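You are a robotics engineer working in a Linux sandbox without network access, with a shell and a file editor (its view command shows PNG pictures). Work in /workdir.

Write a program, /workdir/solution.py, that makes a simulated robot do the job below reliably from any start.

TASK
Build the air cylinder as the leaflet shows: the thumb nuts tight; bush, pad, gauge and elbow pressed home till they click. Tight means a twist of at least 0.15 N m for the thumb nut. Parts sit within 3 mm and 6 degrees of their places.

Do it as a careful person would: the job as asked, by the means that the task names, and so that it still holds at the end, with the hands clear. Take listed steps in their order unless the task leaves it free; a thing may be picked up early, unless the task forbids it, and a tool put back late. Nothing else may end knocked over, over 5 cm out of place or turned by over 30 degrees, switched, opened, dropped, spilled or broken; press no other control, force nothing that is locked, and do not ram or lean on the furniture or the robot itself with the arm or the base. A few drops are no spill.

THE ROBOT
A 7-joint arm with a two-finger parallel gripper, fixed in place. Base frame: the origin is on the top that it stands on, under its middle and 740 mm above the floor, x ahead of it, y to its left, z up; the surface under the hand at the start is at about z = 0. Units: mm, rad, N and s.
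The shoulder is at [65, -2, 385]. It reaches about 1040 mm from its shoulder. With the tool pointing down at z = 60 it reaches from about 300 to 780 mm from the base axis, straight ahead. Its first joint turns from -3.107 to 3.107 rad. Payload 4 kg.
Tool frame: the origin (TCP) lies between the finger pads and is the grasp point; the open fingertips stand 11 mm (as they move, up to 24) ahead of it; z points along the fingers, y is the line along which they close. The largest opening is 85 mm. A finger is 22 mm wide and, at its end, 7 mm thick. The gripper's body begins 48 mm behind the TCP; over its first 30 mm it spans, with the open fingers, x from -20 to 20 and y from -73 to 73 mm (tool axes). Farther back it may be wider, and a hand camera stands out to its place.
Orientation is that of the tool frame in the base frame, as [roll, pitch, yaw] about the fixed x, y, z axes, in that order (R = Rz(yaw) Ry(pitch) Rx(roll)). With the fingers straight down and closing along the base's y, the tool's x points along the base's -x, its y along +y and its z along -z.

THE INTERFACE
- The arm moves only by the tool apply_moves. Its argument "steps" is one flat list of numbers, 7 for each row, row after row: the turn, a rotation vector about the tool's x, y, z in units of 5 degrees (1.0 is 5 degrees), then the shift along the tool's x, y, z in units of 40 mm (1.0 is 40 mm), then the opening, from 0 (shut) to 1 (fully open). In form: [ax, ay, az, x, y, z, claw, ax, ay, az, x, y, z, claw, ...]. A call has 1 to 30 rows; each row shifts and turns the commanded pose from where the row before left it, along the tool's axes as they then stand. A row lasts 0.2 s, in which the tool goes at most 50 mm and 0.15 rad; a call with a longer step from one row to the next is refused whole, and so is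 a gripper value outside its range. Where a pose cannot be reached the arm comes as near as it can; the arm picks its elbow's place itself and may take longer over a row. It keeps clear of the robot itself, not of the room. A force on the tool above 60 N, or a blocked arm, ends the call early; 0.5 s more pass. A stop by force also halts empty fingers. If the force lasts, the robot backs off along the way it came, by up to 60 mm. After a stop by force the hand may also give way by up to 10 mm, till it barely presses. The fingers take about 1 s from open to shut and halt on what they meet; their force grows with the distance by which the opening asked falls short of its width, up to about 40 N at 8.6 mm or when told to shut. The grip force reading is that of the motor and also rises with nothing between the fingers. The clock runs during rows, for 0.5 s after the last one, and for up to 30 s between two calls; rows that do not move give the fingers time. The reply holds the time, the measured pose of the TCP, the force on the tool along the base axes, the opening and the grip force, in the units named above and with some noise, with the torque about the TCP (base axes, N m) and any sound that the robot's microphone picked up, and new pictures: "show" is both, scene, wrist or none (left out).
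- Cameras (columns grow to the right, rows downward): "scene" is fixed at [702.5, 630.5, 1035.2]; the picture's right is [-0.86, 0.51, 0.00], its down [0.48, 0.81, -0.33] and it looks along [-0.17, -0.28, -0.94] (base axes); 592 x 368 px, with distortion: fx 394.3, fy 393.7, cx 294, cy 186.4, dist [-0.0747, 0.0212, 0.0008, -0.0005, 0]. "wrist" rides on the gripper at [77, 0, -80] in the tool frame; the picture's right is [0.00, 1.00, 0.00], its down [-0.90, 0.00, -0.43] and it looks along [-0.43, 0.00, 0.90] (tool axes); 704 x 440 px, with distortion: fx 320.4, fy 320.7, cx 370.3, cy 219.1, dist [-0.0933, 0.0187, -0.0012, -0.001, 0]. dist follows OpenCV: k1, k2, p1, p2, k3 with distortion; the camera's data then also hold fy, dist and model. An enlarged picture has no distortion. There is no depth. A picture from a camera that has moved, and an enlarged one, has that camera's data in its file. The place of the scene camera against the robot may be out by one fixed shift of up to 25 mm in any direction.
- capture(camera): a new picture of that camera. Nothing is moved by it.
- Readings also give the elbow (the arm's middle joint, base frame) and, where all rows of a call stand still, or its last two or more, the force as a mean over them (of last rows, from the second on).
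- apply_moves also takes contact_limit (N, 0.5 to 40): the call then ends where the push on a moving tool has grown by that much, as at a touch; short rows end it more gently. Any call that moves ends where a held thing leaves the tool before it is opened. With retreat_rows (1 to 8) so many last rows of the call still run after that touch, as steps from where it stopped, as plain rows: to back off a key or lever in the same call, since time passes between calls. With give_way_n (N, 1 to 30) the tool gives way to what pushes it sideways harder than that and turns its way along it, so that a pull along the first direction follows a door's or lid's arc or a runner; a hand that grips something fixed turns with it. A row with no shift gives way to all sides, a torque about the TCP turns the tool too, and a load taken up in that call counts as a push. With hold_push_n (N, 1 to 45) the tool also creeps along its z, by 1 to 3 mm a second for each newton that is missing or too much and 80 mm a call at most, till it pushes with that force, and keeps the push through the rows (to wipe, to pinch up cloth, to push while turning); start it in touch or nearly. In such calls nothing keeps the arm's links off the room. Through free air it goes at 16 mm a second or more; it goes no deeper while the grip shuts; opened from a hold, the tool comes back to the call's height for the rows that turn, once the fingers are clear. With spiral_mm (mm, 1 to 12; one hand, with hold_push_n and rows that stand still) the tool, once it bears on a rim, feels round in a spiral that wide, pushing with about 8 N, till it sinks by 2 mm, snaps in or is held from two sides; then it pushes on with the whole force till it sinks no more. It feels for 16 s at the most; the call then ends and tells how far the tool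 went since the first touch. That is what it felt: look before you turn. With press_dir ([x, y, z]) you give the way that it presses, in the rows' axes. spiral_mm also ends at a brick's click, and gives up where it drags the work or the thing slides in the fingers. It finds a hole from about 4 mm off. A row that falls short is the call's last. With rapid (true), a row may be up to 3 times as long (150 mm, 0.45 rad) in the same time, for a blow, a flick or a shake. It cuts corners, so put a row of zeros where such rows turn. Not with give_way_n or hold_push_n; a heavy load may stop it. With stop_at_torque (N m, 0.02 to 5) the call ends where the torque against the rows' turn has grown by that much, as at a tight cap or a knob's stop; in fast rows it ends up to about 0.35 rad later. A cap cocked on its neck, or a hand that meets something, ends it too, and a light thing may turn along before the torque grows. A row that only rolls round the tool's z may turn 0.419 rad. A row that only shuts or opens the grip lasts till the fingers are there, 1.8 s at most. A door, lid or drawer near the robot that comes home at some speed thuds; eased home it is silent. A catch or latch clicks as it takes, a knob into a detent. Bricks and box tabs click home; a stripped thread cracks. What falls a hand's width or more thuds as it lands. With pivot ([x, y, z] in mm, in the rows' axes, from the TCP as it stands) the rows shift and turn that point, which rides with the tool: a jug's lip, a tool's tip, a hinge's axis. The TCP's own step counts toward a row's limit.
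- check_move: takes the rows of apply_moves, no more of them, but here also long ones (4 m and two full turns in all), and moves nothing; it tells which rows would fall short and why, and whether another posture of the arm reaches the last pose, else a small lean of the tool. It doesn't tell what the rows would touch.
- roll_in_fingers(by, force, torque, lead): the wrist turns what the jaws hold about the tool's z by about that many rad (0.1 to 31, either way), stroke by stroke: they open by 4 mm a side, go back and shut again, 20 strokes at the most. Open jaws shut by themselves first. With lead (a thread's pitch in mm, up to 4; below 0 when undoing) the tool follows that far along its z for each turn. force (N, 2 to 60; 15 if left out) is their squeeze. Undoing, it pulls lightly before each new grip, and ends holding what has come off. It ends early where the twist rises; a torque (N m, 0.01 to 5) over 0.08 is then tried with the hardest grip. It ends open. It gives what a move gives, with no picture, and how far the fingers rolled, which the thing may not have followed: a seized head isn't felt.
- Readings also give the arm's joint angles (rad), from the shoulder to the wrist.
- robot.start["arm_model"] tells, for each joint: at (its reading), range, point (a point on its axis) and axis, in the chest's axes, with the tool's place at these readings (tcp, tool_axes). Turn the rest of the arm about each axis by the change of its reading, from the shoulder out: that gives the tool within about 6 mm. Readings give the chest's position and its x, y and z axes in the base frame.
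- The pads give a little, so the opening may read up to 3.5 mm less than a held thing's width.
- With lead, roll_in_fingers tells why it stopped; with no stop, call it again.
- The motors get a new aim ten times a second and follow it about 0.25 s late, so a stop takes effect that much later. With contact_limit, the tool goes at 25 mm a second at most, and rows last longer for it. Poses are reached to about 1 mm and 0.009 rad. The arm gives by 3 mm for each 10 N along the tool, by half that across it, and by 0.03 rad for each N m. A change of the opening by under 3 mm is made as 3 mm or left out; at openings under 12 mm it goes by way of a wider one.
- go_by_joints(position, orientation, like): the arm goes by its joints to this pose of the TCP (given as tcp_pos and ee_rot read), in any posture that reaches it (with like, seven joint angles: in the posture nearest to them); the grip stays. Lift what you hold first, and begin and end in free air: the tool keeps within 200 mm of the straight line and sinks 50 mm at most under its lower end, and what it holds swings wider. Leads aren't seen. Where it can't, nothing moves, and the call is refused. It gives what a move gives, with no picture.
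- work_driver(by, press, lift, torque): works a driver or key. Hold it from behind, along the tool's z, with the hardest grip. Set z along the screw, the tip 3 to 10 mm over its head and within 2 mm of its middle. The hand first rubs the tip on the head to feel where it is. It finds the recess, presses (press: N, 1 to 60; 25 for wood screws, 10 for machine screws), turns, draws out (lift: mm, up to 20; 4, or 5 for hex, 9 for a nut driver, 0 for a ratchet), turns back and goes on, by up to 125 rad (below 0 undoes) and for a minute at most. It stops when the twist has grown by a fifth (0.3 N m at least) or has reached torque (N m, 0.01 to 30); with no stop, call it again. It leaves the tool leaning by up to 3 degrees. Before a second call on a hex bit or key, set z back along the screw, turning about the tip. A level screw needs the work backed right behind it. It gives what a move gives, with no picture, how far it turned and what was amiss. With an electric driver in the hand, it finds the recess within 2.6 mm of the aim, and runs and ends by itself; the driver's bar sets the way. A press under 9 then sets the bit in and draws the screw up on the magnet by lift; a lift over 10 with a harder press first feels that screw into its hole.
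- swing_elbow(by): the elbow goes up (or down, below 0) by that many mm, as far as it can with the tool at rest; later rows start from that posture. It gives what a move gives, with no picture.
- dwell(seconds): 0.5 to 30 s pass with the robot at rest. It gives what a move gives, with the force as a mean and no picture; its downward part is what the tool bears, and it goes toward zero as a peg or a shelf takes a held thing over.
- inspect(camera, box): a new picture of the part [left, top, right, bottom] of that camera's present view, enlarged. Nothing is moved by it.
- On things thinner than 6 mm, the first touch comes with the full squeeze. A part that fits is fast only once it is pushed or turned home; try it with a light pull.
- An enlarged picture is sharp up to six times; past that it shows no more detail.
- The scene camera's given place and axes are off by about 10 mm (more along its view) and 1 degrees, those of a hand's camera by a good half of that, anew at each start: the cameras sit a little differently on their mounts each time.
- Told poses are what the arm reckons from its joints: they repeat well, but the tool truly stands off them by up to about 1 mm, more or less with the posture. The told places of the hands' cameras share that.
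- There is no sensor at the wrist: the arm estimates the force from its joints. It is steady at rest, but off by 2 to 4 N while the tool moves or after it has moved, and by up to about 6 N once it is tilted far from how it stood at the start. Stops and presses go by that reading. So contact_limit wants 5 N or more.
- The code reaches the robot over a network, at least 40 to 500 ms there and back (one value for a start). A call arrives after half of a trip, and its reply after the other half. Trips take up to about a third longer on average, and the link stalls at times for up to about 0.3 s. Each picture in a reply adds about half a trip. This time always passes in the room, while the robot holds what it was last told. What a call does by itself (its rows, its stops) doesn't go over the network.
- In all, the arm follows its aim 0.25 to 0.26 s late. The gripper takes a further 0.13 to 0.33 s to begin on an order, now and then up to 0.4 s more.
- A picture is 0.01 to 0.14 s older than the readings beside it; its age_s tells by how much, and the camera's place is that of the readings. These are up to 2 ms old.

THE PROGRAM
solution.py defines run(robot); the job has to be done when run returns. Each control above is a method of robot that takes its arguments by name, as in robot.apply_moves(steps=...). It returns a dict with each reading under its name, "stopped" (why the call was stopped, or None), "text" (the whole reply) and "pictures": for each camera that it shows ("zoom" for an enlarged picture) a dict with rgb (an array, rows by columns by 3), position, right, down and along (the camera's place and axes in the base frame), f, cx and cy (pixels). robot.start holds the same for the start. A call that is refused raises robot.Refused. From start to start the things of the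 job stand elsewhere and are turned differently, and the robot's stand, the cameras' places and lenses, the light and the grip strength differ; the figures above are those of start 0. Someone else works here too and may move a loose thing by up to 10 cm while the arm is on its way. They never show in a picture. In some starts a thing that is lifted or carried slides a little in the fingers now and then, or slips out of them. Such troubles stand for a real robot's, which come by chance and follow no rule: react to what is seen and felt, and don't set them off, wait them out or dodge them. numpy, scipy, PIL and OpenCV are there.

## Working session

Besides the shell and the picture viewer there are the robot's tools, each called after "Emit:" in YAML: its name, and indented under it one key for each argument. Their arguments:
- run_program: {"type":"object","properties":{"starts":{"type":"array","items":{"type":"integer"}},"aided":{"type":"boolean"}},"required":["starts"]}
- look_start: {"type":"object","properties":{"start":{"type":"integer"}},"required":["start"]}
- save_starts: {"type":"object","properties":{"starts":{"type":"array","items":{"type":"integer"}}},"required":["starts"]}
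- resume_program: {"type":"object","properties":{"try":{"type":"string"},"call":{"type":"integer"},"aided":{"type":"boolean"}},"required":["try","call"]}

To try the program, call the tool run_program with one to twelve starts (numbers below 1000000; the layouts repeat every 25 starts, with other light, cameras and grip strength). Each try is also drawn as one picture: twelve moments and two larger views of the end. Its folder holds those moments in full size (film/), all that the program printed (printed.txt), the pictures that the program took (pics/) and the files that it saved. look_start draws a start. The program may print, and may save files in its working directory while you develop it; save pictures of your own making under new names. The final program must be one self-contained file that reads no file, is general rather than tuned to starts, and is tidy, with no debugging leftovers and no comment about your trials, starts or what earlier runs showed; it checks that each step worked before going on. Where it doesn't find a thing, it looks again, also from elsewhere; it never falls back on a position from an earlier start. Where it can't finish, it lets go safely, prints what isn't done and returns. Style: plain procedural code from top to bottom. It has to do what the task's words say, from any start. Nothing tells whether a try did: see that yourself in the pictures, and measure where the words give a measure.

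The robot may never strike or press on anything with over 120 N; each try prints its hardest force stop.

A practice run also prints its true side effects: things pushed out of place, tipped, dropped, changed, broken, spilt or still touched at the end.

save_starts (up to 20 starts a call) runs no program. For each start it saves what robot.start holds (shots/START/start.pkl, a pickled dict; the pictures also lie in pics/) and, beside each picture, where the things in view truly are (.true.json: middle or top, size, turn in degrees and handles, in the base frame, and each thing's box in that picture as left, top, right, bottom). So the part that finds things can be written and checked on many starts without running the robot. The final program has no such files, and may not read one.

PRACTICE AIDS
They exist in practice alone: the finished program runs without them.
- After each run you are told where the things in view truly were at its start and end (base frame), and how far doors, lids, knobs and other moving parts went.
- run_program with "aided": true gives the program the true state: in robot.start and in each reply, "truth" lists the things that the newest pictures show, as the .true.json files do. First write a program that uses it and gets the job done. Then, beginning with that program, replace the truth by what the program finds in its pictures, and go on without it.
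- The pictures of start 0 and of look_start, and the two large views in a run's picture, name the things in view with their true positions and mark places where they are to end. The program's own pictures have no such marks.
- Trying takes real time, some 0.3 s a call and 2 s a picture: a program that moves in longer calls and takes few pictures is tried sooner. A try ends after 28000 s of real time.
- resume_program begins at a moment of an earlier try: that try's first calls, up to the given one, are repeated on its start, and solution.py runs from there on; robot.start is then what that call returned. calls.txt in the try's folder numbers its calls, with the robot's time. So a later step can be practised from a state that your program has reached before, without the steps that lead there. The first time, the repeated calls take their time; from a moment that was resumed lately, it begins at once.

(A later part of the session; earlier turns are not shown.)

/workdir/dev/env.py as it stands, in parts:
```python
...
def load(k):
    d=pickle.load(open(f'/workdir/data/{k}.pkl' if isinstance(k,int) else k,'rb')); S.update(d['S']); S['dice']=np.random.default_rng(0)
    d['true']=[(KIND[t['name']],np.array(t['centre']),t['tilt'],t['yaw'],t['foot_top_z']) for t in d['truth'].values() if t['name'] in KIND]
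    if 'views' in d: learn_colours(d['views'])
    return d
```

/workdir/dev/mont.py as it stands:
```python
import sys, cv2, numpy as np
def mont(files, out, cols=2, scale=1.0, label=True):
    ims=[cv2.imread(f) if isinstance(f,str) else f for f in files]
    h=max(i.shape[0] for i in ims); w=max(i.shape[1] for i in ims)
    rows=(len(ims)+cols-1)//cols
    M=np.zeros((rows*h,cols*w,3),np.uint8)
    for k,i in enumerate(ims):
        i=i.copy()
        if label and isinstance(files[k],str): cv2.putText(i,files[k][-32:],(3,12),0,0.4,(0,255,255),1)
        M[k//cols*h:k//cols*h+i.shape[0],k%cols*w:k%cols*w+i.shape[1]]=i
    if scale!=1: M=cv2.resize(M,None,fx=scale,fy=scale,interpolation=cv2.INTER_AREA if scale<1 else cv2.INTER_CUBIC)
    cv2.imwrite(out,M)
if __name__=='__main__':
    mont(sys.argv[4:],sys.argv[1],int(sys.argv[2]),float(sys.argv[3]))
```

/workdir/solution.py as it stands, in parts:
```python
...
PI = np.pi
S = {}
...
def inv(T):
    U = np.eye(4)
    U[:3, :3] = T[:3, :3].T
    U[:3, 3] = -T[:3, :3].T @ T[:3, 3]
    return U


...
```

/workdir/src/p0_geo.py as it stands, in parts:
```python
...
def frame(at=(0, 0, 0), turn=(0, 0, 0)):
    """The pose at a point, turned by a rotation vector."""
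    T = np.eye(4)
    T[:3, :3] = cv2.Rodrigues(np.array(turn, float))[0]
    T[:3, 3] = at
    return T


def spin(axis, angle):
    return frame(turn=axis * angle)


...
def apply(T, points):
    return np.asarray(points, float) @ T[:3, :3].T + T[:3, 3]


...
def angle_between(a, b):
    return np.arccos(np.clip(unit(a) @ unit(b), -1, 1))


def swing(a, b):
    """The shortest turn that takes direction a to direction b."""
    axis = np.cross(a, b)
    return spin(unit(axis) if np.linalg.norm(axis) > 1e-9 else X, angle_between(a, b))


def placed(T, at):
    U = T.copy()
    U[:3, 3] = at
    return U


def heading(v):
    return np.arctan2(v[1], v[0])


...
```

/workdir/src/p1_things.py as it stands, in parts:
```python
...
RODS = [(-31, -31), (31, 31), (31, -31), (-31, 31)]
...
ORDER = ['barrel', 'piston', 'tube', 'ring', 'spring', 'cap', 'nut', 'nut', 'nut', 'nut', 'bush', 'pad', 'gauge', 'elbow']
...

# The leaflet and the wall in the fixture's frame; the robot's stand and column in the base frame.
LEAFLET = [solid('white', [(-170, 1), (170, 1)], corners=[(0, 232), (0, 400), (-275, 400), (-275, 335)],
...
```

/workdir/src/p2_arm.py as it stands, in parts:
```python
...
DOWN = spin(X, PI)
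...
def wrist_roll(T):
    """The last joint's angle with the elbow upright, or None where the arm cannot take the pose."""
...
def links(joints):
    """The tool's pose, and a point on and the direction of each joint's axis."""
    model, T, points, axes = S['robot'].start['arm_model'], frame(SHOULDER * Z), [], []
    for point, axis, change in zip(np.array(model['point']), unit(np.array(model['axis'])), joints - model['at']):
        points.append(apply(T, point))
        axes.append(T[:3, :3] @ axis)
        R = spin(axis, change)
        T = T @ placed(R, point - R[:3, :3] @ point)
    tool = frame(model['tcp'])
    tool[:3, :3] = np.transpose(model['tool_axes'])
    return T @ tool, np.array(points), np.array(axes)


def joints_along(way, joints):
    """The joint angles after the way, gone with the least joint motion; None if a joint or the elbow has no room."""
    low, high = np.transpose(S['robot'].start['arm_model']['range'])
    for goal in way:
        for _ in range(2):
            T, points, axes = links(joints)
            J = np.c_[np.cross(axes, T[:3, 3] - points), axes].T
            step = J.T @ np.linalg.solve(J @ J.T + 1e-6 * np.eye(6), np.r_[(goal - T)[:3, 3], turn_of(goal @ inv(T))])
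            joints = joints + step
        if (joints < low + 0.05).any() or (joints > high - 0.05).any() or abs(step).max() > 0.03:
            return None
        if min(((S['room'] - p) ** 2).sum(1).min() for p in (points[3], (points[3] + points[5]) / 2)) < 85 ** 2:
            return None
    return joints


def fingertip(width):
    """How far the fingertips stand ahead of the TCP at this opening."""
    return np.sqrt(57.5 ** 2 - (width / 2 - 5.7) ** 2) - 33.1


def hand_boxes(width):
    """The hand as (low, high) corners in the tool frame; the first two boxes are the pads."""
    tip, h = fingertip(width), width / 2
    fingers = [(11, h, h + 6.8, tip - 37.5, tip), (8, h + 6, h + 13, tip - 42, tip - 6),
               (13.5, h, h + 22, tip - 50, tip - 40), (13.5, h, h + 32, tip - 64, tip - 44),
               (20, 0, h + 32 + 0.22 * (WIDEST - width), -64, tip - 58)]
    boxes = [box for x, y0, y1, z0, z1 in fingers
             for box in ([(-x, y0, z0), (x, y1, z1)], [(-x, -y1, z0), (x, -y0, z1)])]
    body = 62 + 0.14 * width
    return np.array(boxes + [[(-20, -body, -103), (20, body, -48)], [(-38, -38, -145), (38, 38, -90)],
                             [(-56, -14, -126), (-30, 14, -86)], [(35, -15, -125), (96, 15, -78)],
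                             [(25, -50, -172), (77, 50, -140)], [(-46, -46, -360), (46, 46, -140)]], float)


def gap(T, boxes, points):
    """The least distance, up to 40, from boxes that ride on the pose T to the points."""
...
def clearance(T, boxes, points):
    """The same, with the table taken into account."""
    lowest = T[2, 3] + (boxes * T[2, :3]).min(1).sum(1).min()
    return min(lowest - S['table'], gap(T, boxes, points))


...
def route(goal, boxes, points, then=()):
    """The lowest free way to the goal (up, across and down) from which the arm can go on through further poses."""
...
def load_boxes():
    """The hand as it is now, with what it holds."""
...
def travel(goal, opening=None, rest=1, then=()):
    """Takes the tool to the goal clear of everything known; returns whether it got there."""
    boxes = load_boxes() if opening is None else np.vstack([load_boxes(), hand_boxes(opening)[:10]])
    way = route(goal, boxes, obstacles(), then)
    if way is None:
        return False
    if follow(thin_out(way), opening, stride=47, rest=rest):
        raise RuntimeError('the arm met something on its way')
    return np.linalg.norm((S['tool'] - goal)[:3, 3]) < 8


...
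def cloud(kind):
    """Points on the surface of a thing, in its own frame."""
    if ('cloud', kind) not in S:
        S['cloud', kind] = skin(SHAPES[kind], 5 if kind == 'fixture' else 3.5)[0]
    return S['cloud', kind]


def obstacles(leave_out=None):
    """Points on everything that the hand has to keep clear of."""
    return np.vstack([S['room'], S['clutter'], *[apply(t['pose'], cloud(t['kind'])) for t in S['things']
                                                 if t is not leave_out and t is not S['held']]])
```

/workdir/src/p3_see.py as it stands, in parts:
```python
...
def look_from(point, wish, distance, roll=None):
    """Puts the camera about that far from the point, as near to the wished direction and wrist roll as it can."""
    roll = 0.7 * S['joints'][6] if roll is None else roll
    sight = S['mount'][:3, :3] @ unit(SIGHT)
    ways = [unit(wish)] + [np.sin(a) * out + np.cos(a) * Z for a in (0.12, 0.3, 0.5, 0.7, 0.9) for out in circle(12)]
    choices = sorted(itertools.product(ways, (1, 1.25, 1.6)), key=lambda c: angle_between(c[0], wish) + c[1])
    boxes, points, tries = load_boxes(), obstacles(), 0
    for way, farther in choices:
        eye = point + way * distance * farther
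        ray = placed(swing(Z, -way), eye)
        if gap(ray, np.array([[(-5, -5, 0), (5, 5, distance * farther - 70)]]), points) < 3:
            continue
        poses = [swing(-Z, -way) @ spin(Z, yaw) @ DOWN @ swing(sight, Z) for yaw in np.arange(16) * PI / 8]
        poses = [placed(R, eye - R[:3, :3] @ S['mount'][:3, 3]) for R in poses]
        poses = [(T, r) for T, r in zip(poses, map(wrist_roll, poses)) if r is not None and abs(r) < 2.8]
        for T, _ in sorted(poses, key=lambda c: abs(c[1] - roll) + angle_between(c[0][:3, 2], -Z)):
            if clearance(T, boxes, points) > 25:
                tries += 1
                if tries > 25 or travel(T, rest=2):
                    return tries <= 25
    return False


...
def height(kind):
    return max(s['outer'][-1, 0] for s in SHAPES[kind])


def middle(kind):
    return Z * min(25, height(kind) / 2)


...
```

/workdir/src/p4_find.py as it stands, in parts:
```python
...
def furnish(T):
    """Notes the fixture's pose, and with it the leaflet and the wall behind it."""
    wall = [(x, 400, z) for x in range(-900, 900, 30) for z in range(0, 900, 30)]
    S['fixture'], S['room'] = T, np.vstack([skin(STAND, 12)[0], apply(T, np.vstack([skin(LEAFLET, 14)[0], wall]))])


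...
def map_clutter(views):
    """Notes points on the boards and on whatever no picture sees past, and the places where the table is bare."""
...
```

View /workdir/dev/a.png

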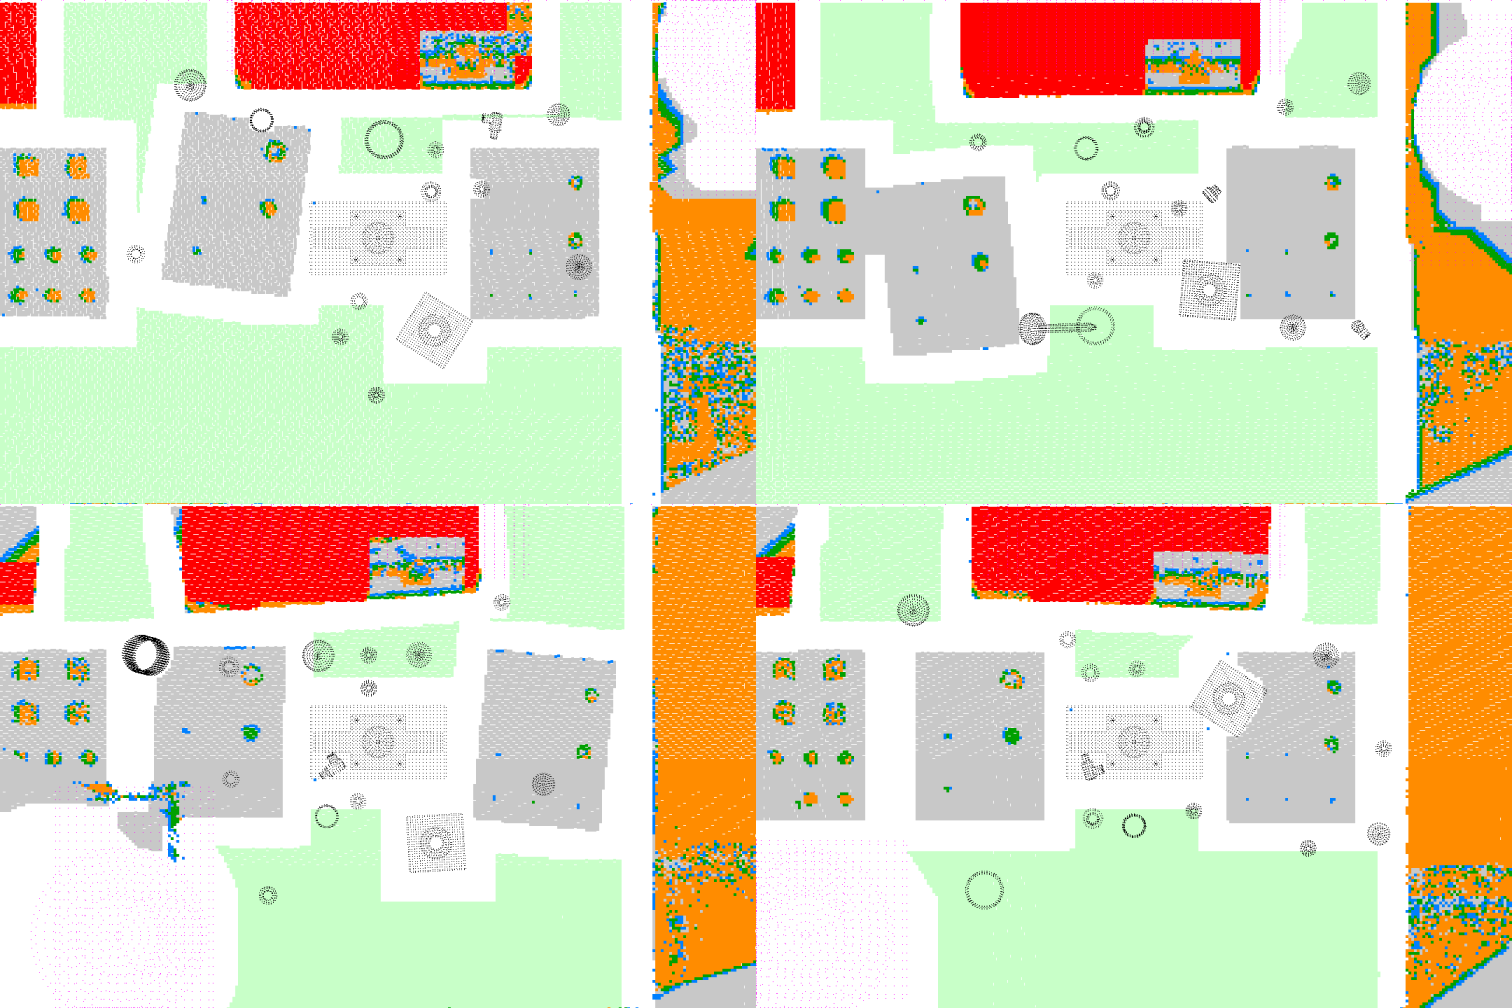

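```bash
cd /workdir && python3 - <<'E'
p='/workdir/src/p2_arm.py'; s=open(p).read()
a=s.index("def obstacles(")
s=s[:a]+'''def obstacles(near, leave_out=None):
    """Points on everything that the hand has to keep clear of, set closest round one place."""
    P = np.vstack([S['room'], S['clutter'], *[apply(t['pose'], cloud(t['kind'])) for t in S['things']
                                              if t is not leave_out and t is not S['held']]])
    size = np.where(np.linalg.norm(P[:, :2] - near[:2], axis=1) < 75, 2, 11)
    return P[np.unique(P // size[:, None] @ [1e8, 1e4, 1] + size / 20, return_index=True)[1]]


'''
s=s.replace("way = route(goal, boxes, obstacles(), then)","way = route(goal, boxes, obstacles(goal[:3, 3]), then)")
s=s.replace("(20, 0, h + 32 + 0.22","(20, 7, h + 32 + 0.22")
s=s.replace("model, T, points, axes = S['robot'].start['arm_model'],","model, T, points, axes = S['arm'],").replace("S['robot'].start['arm_model']['range']","S['arm']['range']")
open(p,'w').write(s)
p='/workdir/src/p3_see.py'; s=open(p).read()
s=s.replace("load_boxes(), obstacles(), 0","load_boxes(), obstacles(point), 0")
open(p,'w').write(s)
p='/workdir/src/p1_things.py'; s=open(p).read()
s=s.replace("# The leaflet and the wall in","""# Where the pads may press on a part: width, stretch of its axis, and the frame along whose y they close.
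PLAIN = np.eye(4)
GRIPS = dict(barrel=[(54, 0, 70, PLAIN)], piston=[(12, 14, 121, PLAIN)], tube=[(25, 0, 20, PLAIN)],
             ring=[(23, 0, 10, PLAIN)], spring=[(33, 1, 42, PLAIN)], cap=[(30, 22, 34, PLAIN)],
             nut=[(22.4, 9, 21, PLAIN)], bush=[(28, 16, 25, PLAIN), (18, 1, 16, PLAIN)], pad=[(32, 10, 18, PLAIN)],
             gauge=[(36, 18, 34, PLAIN)], elbow=[(28, 22, 33.5, frame((0, -6, 0))), (16, 16, 37, spin(Z, PI / 2))])

# Heights of a part's foot over the table: where it arrives, where it enters, where it is let go and where it ends.
HEIGHTS = dict(barrel=(140, 36, 30, 30), piston=(140, 100, 36, 36), tube=(178, 167, 91, 50), ring=(178, 167, 100, 70),
               spring=(178, 167, 69, 50), cap=(180, 121, 94, 94), nut=(138, 126.3, 116, 116), bush=(178, 167, 112, 112),
               pad=(178, 167, 158, 158), gauge=(44, 30, 19, 19), elbow=(44, 30, 19, 19))
EITHER_END_UP = ('barrel', 'tube', 'ring', 'spring')

# The leaflet and the wall in""")
open(p,'w').write(s)
E
cat > src/p5_plan.py <<'E'
# ---------------------------------------------------------------- planning how to hold a part

def grips(kind):
    """Ways to hold a part, each with the tool's pose in the part's frame and a cost."""
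    if ('grips', kind) not in S:
        S['grips', kind] = []
        for (width, low, high, base), slant in itertools.product(GRIPS[kind], np.radians(np.arange(-180, 180, 15))):
            tip, axis = fingertip(width), np.outer(np.arange(low + 0.25, high, 0.5), Z)
            for x, z in itertools.product(np.arange(-10, 11, 2.5), np.arange(high + 7, low - 8, -1 - (high - low) // 16)):
                T = frame((x, 0, z), Y * slant) @ DOWN @ frame(-tip * Z)
                p = apply(inv(T), axis)
                on = (abs(p[:, 0]) < 10.5) & (p[:, 2] < tip - 0.5) & (p[:, 2] > tip - 30)
                if on.sum() >= 10 and gap(base @ T, hand_boxes(width + 2), cloud(kind)) > 0.6:
                    cost = 20 / min(on.sum(), 44) + abs(p[on, 0].mean()) / 15 + axis[on, 2].mean() / 150
                    S['grips', kind].append(dict(tool=base @ T, width=width, cost=cost, straight=slant == x == 0))
    return S['grips', kind]


def twins(kind, T, count=24):
    """The poses in which a part looks as it does at T, starting from one whose y is level."""
    if kind == 'elbow':
        return [T]
    level = np.cross(Z, T[:3, 2]) if abs(T[2, 2]) < 0.995 else S['fixture'][:3, 1]
    T = T @ spin(Z, heading(level @ T[:3, :3]) - PI / 2)
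    return [T @ spin(Z, a) for a in np.arange(count) * 2 * PI / count]


def site(kind, poses, floor, points, costs=0.0, rises=(0, 25), backs=(20, 45, 70), straight=False, margins=(7, 3.5)):
    """A place where a part is to be taken or left: its possible poses, and the room that the hand needs there."""
    near = np.linalg.norm(points - poses[0][:3, 3], axis=1) < 480
    return dict(poses=np.array(poses), costs=costs, floor=floor, points=points[near], rises=rises, backs=backs,
                straight=straight, margins=margins, kind=kind)


def lowest(kind, T):
    return apply(T, cloud(kind))[:, 2].min()


def site_of(thing):
    kind, T = thing['kind'], thing['pose']
    return site(kind, twins(kind, T), max(0, lowest(kind, T) - 0.5), obstacles(T[:3, 3], thing))


def seat_site(thing, seat):
    """The site in the cylinder; all but the elbow are put in with the fingers along their axis."""
    kind = thing['kind']
    arrives, _, let_go, ends = HEIGHTS[kind]
    T = frame((let_go - ends) * Z) @ seat
    floor = dict(nut=126.5, tube=100.5, ring=100.5, spring=100.5).get(kind, 0)
    return site(kind, twins(kind, T), floor, obstacles(T[:3, 3], thing), 0.0, np.linspace(0, arrives - let_go + 30, 7), (),
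                kind != 'elbow', (4,))


def bench_sites(thing):
    """Sites on a bare piece of the table where the part can be put down to be taken anew, the most useful first."""
    kind, spots_ = thing['kind'], S['bare'][::5]
    points = obstacles(S['fixture'][:3, 3], thing)
    room = cKDTree(points[:, :2]).query(spots_[:, :2])[0].clip(0, 120)
    appeal = (room - abs(np.linalg.norm(spots_, axis=1) - 540) / 4 - np.linalg.norm(spots_ - S['fixture'][:3, 3], axis=1) / 15)
    spot = spots_[(appeal + S['dice'].uniform(0, 10, len(appeal))).argmax()]
    for tilt in dict(elbow=[-94, 180], cap=[0], piston=[0, 98]).get(kind, [0, 90, 180]):
        poses, costs = [], []
        for yaw in np.arange(12) * PI / 6 if tilt == 180 and kind == 'elbow' else (PI / 2, -PI / 2)[:1 + (tilt % 180 > 0)]:
            R = spin(Z, heading(spot) + yaw) @ spin(Y, np.radians(tilt))
            for drop in (0, 2, 4) if tilt % 180 else (0,):
                at = spot - apply(R, middle(kind)) * (1, 1, 0) + (drop - lowest(kind, R)) * Z
                poses += twins(kind, placed(R, at), 2 if tilt % 180 else 12)
                costs += [0.25 * drop] * (len(poses) - len(costs))
        yield site(kind, poses, 0, points, np.array(costs), (0, 25, 60), (), margins=(4,))


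def rough_costs(place, grip):
    """The cost of the grip at each of the site's poses, judged by the hand's lean and its height over the floor."""
    tools = place['poses'] @ grip['tool']
    lean = np.arccos((-tools[:, 2, 2]).clip(-1, 1))
    tips = tools[:, 2, 3] + (hand_boxes(grip['width'])[:2] * tools[:, 2, None, None, :3]).min(2).sum(2).min(1)
    over = tips - place['floor']
    fine = (lean < 1.15) & (over > 1.4) & (grip['straight'] or not place['straight'])
    return np.where(fine, place['costs'] + lean ** 2 + 1 / over.clip(1), np.inf), tools


def best_hold(place, grip, budget):
    """The cheapest way to have the grip at a site, if there is one within the budget."""
    costs, tools = rough_costs(place, grip)
    rolls = [wrist_roll(T) if cost < budget else None for T, cost in zip(tools, costs)]
    costs += [np.inf if roll is None or abs(roll) > 2.9 else 0.06 * roll ** 2 for roll in rolls]
    best = None
    for i in np.argsort(costs):
        for margin in place['margins']:
            cost, opening = costs[i] + 0.08 * (place['margins'][0] - margin), grip['width'] + 2 * margin
            boxes = np.vstack([hand_boxes(opening), hand_boxes(grip['width'])[:2]])
            way = [frame(rise * Z) @ tools[i] for rise in place['rises']] + [tools[i] @ frame(-b * Z) for b in place['backs']]
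            least = 12.0
            for number, T in enumerate(way):
                if cost + 3 / least - 0.25 < budget:
                    room = min(gap(T, boxes[2:], place['points']), clearance(T, boxes[2:-2], place['points'][:0]))
                    least = min(least, room + number if room > 1.5 else 1e-3, max(1e-3, gap(T, boxes[:2], place['points']) + number))
            if least > 1.5 and cost + 3 / least - 0.25 < budget:
                budget = cost + 3 / least - 0.25
                best = dict(cost=budget, tool=tools[i], pose=place['poses'][i], opening=opening)
    return best


def best_move(start, end):
    """The cheapest grip that works at both sites, with how it is had at each; or None."""
    bounds_ = [(g['cost'] + rough_costs(start, g)[0].min() + rough_costs(end, g)[0].min(), g) for g in grips(start['kind'])]
    best, budget, found = None, 99, 0
    for bound, grip in sorted(bounds_, key=lambda b: b[0]):
        if bound >= budget or found > 15:
            break
        take = best_hold(start, grip, budget - grip['cost'] - rough_costs(end, grip)[0].min())
        leave = take and best_hold(end, grip, budget - grip['cost'] - take['cost'])
        found += best is not None
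        if leave:
            best, budget = (grip, take, leave), grip['cost'] + take['cost'] + leave['cost']
    return best


def plan_move(thing, seat):
    """How to bring the part to its seat, or else to the table in a handier pose; also tells which it is."""
    start = site_of(thing)
    move = seat is not None and best_move(start, seat_site(thing, seat))
    if move:
        return move, True
    for end in bench_sites(thing):
        move = best_move(start, end)
        if move:
            return move, False
    return None, False


E
cat > dev/h2.py <<'E'
exec(open('/workdir/dev/env.py').read())
cv2.setNumThreads(1)
GT,_=pickle.load(open('data/gt.pkl','rb'))
for k in map(int,sys.argv[1:]):
    d=load(k); furnish(S['fixture']); S['table']=0; S['held']=None
    S['things']=[dict(kind='fixture',pose=S['fixture'],fitted=True)]+[dict(kind=o[0],pose=o[1],fitted=False) for o in GT[k]]
    for t in S['things'][1:]:
        T=t['pose']; kind=t['kind']
        if kind in EITHER_END_UP and T[2,2]<0: T=T@frame(Z*height(kind),X*PI)
        if abs(T[2,2])>np.cos(.16) and kind not in('barrel',):
            c=apply(T,middle(kind)); T=swing(T[:3,2],Z*np.sign(T[2,2]))@T; T[:3,3]+=c-apply(T,middle(kind))
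        l=lowest(kind,T); T[2,3]+=(9 if l>4.5 else 0)-l; t['pose']=T
    map_clutter(d['views']); out=[]; t0=time.time(); rods=list(RODS)
    for kind in ORDER:
        th=next(t for t in S['things'] if t['kind']==kind and not t['fitted'])
        xy=rods.pop(0) if kind=='nut' else dict(gauge=(-76,0),elbow=(76,0)).get(kind,(0,0))
        seat=S['fixture']@frame((*xy,HEIGHTS[kind][3])); steps=[]
        for i in range(5):
            move,final=plan_move(th,seat)
            if not move: steps.append('FAIL'); break
            g,a,b=move; c=g['cost']+a['cost']+b['cost']
            la,lb=[int(round(np.degrees(angle_between(x['tool'][:3,2],-Z)))) for x in (a,b)]
            steps.append(f"{la}>{lb}:{c:.1f}")
            if final: break
            T=b['pose'].copy(); T[2,3]-=lowest(kind,T); th['pose']=T
        if len(steps)>1 or steps[0]=='FAIL' or c>3.6: out.append(kind+' '+' '.join(steps))
        th.update(pose=seat,fitted=True)
    print(k,f'{time.time()-t0:.0f}s',' | '.join(out),flush=True)
E
export OPENBLAS_NUM_THREADS=1; time (python3 dev/h2.py 0 1 2 3 4 5 6 7 8 9 10 11 >/tmp/a 2>&1 & python3 dev/h2.py 12 13 14 15 16 18 19 20 21 23 24 >/tmp/b 2>&1; wait); cat /tmp/a /tmp/b
```

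```text
0 48s piston 15>15:1.3 0>0:1.1 | tube 30>30:2.4 0>0:2.8 | spring 15>15:1.0 0>0:2.8 | nut 15>15:1.6 0>0:2.1 | bush 15>15:1.7 0>0:2.8 | pad 30>30:2.3 0>0:1.5 | gauge 15>15:1.1 0>0:1.4 | elbow 21>26:2.7 4>4:1.8 4>4:1.8 4>4:1.8 4>4:1.8
1 15s spring 30>30:1.3 0>0:2.8 | cap 15>15:1.8 0>0:1.3 | nut 60>30:5.4 30>60:3.5 0>0:2.0 | nut 15>15:1.5 0>0:2.0 | nut 15>15:1.6 0>0:2.0 | bush 15>15:2.0 0>0:2.8 | gauge 0>0:0.9 0>0:0.9 0>0:0.9 0>0:0.9 0>0:0.9 | elbow 0>0:1.2 0>0:1.2 0>0:1.2 0>0:1.2 0>0:1.2
2 66s spring 30>30:1.6 0>0:2.8 | cap 30>30:2.1 0>0:1.3 | nut 15>15:3.4 0>0:2.0 | nut 15>15:1.7 0>0:2.0 | bush 15>15:2.1 0>0:2.8 | pad 15>15:1.9 0>0:1.5 | elbow FAIL
3 18s barrel 15>15:1.0 0>0:0.9 | bush 45>45:3.2 0>0:1.5 0>0:1.5 0>0:1.5 0>0:1.5 | pad 15>15:2.1 0>0:1.5 | gauge 30>30:1.9 0>0:1.8 | elbow FAIL
4 21s spring 15>15:1.1 0>0:2.8 | bush 15>15:1.8 0>0:2.8 | gauge 15>15:1.5 0>0:1.7 | elbow 24>11:4.4 11>11:1.8 11>11:1.8 11>11:1.8 11>11:1.8
5 225s ring 15>15:3.5 0>0:3.2 | cap 15>15:1.8 0>0:1.3 | nut 30>30:2.3 0>0:2.1 | nut FAIL | nut 2>0:1.6 30>60:3.6 0>0:2.2 | nut 30>30:2.6 0>0:2.2 | bush 15>15:1.8 0>0:2.8 | gauge 45>45:3.6 15>15:1.2 45>45:2.7 0>0:1.8 | elbow FAIL
6 33s piston 16>30:1.2 0>0:1.1 | tube 15>15:2.3 0>0:2.8 | nut 0>0:3.8 | nut 15>15:2.4 0>0:2.0 | nut 15>15:2.0 0>0:2.1 | nut 15>0:2.0 30>60:3.5 0>0:2.1 | bush 0>0:3.6 | pad 30>30:2.3 0>0:1.5 | gauge 15>15:1.1 0>0:1.4 | elbow 15>15:1.7 0>0:1.2 0>0:1.2 0>0:1.2 0>0:1.2
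7 21s barrel 15>15:1.0 0>0:0.9 | piston 17>8:1.4 8>8:1.0 38>60:2.9 0>0:1.1 | ring 15>15:3.2 0>0:3.1 | nut 30>30:2.2 0>0:2.0 | nut 15>15:1.7 0>0:2.0 | bush 0>0:4.3 | pad 15>15:2.1 0>0:1.5 | elbow FAIL
8 19s ring 15>15:3.7 0>0:3.2 | spring 15>15:1.0 0>0:2.9 | nut 45>45:3.3 0>0:2.1 | nut 30>30:2.2 0>0:2.1 | nut 15>15:1.5 0>0:2.1 | bush 15>15:1.6 0>0:2.8 | elbow 11>11:2.4 4>4:1.8 4>4:1.8 4>4:1.8 4>4:1.8
9 13s tube 15>15:1.7 0>0:2.8 | cap 30>30:2.9 0>0:1.3 | nut 30>30:2.2 0>0:2.0 | bush 15>15:1.6 0>0:2.8 | elbow 0>0:1.2 0>0:1.2 0>0:1.2 0>0:1.2 0>0:1.2
10 12s tube 30>30:2.0 0>0:2.8 | ring 15>15:3.7 0>0:3.1 | spring 15>15:1.0 0>0:2.8 | nut 60>30:5.1 30>60:3.5 0>0:2.1 | gauge 0>0:0.9 0>0:0.9 0>0:0.9 0>0:0.9 0>0:0.9 | elbow FAIL
11 20s piston 15>15:1.3 0>0:1.1 | tube 15>15:1.7 0>0:2.8 | ring 14>30:5.0 0>0:3.1 | nut 15>15:1.5 0>0:2.0 | nut 15>15:1.5 0>0:2.1 | gauge 45>45:3.6 45>45:2.7 0>0:1.7 | elbow 7>4:2.1 64>30:4.6
12 64s barrel 15>15:1.0 0>0:0.9 | ring 15>15:3.3 0>0:3.1 | nut 15>15:1.7 0>0:2.0 | bush 30>60:3.5 0>0:1.5 45>45:3.3 0>0:2.8 | pad 15>15:2.0 0>0:1.5 | gauge 30>30:1.9 0>0:1.8 | elbow 9>4:3.3 11>11:1.8 11>11:1.8 11>11:1.8 11>11:1.8
13 14s barrel 15>15:1.0 0>0:0.9 | ring 0>0:4.8 | nut 30>30:2.2 0>0:2.0 | nut 0>0:1.4 0>0:2.0 | pad 30>30:2.6 0>0:1.5 | gauge 30>30:1.8 0>0:1.8 | elbow FAIL
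14 27s barrel 15>15:1.0 0>0:0.9 | piston 9>8:0.9 38>60:2.9 0>0:1.1 | ring 8>30:3.9 0>0:3.2 | cap 15>15:1.8 0>0:1.3 | nut 0>0:2.8 60>30:5.2 30>60:3.6 0>0:2.2 | bush 15>15:1.7 0>0:2.8 | gauge 30>30:2.1 0>0:1.8 | elbow 8>4:2.0 4>4:1.9 4>4:1.9 4>4:1.9 4>4:1.9
15 39s barrel 17>15:1.3 0>0:0.9 | tube 15>15:1.9 0>0:2.7 | cap 0>0:1.6 0>0:1.3 | bush 8>15:1.7 0>0:2.8 | gauge 15>15:2.5 0>0:1.4 | elbow 30>34:6.8 4>4:1.8 4>4:1.8 4>4:1.8 4>4:1.8
16 95s barrel 11>15:1.0 0>0:0.9 | piston 15>15:1.2 0>0:1.1 | spring 15>15:1.0 0>0:2.8 | nut 15>15:1.5 0>0:2.0 | nut 60>30:5.1 30>60:3.5 0>0:2.1 | bush 15>15:3.9 0>0:2.8 | pad 15>15:2.1 0>0:1.5 | gauge 30>30:1.8 0>0:1.7 | elbow 14>11:3.4 11>11:1.8 64>30:5.0
18 33s barrel 4>15:1.6 0>0:0.9 | piston 15>15:1.2 0>0:1.1 | tube 15>15:2.8 0>0:2.8 | ring 9>30:4.1 0>0:3.2 | pad 15>15:2.2 0>0:1.5 | gauge 15>15:1.3 0>0:1.8 | elbow FAIL
19 15s barrel 15>15:1.0 0>0:0.9 | tube 15>15:1.6 0>0:2.8 | nut 30>30:2.2 0>0:2.0 | nut 30>30:2.5 0>0:2.1 | elbow FAIL
20 13s barrel 14>15:1.0 0>0:0.9 | tube 15>15:1.7 0>0:2.8 | cap 15>15:1.8 0>0:1.3 | nut 30>30:2.8 0>0:2.1 | elbow 15>11:3.1 4>4:1.8 4>4:1.8 11>11:1.8 11>11:1.8
21 77s barrel 15>15:1.0 0>0:0.9 | piston 16>8:1.3 38>60:2.9 0>0:1.1 | tube 15>15:4.2 0>0:2.8 | ring 15>15:3.7 0>0:3.1 | spring 0>0:4.2 | nut 15>15:2.0 0>0:2.0 | nut FAIL | bush 15>15:1.6 0>0:2.8 | pad 15>15:2.4 0>0:1.5 | elbow 40>30:2.8 0>0:1.2 0>0:1.2 0>0:1.2 0>0:1.2
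23 11s barrel 15>15:1.0 0>0:0.9 | nut 15>15:1.5 0>0:2.0 | nut 15>15:1.7 0>0:2.0 | pad 15>15:2.0 0>0:1.5 | gauge 30>30:1.8 0>0:1.7 | elbow 19>19:3.1 64>30:4.6
24 12s tube 15>15:1.8 0>0:2.8 | ring 0>0:3.8 | spring 58>30:2.9 0>0:2.8 | cap 15>15:1.8 0>0:1.3 | nut 15>15:1.8 0>0:2.1 | bush 15>15:1.7 0>0:2.8 | pad 15>15:1.9 0>0:1.5 | elbow FAIL
real	8m52.395s
user	15m47.784s
sys	0m0.646s
```

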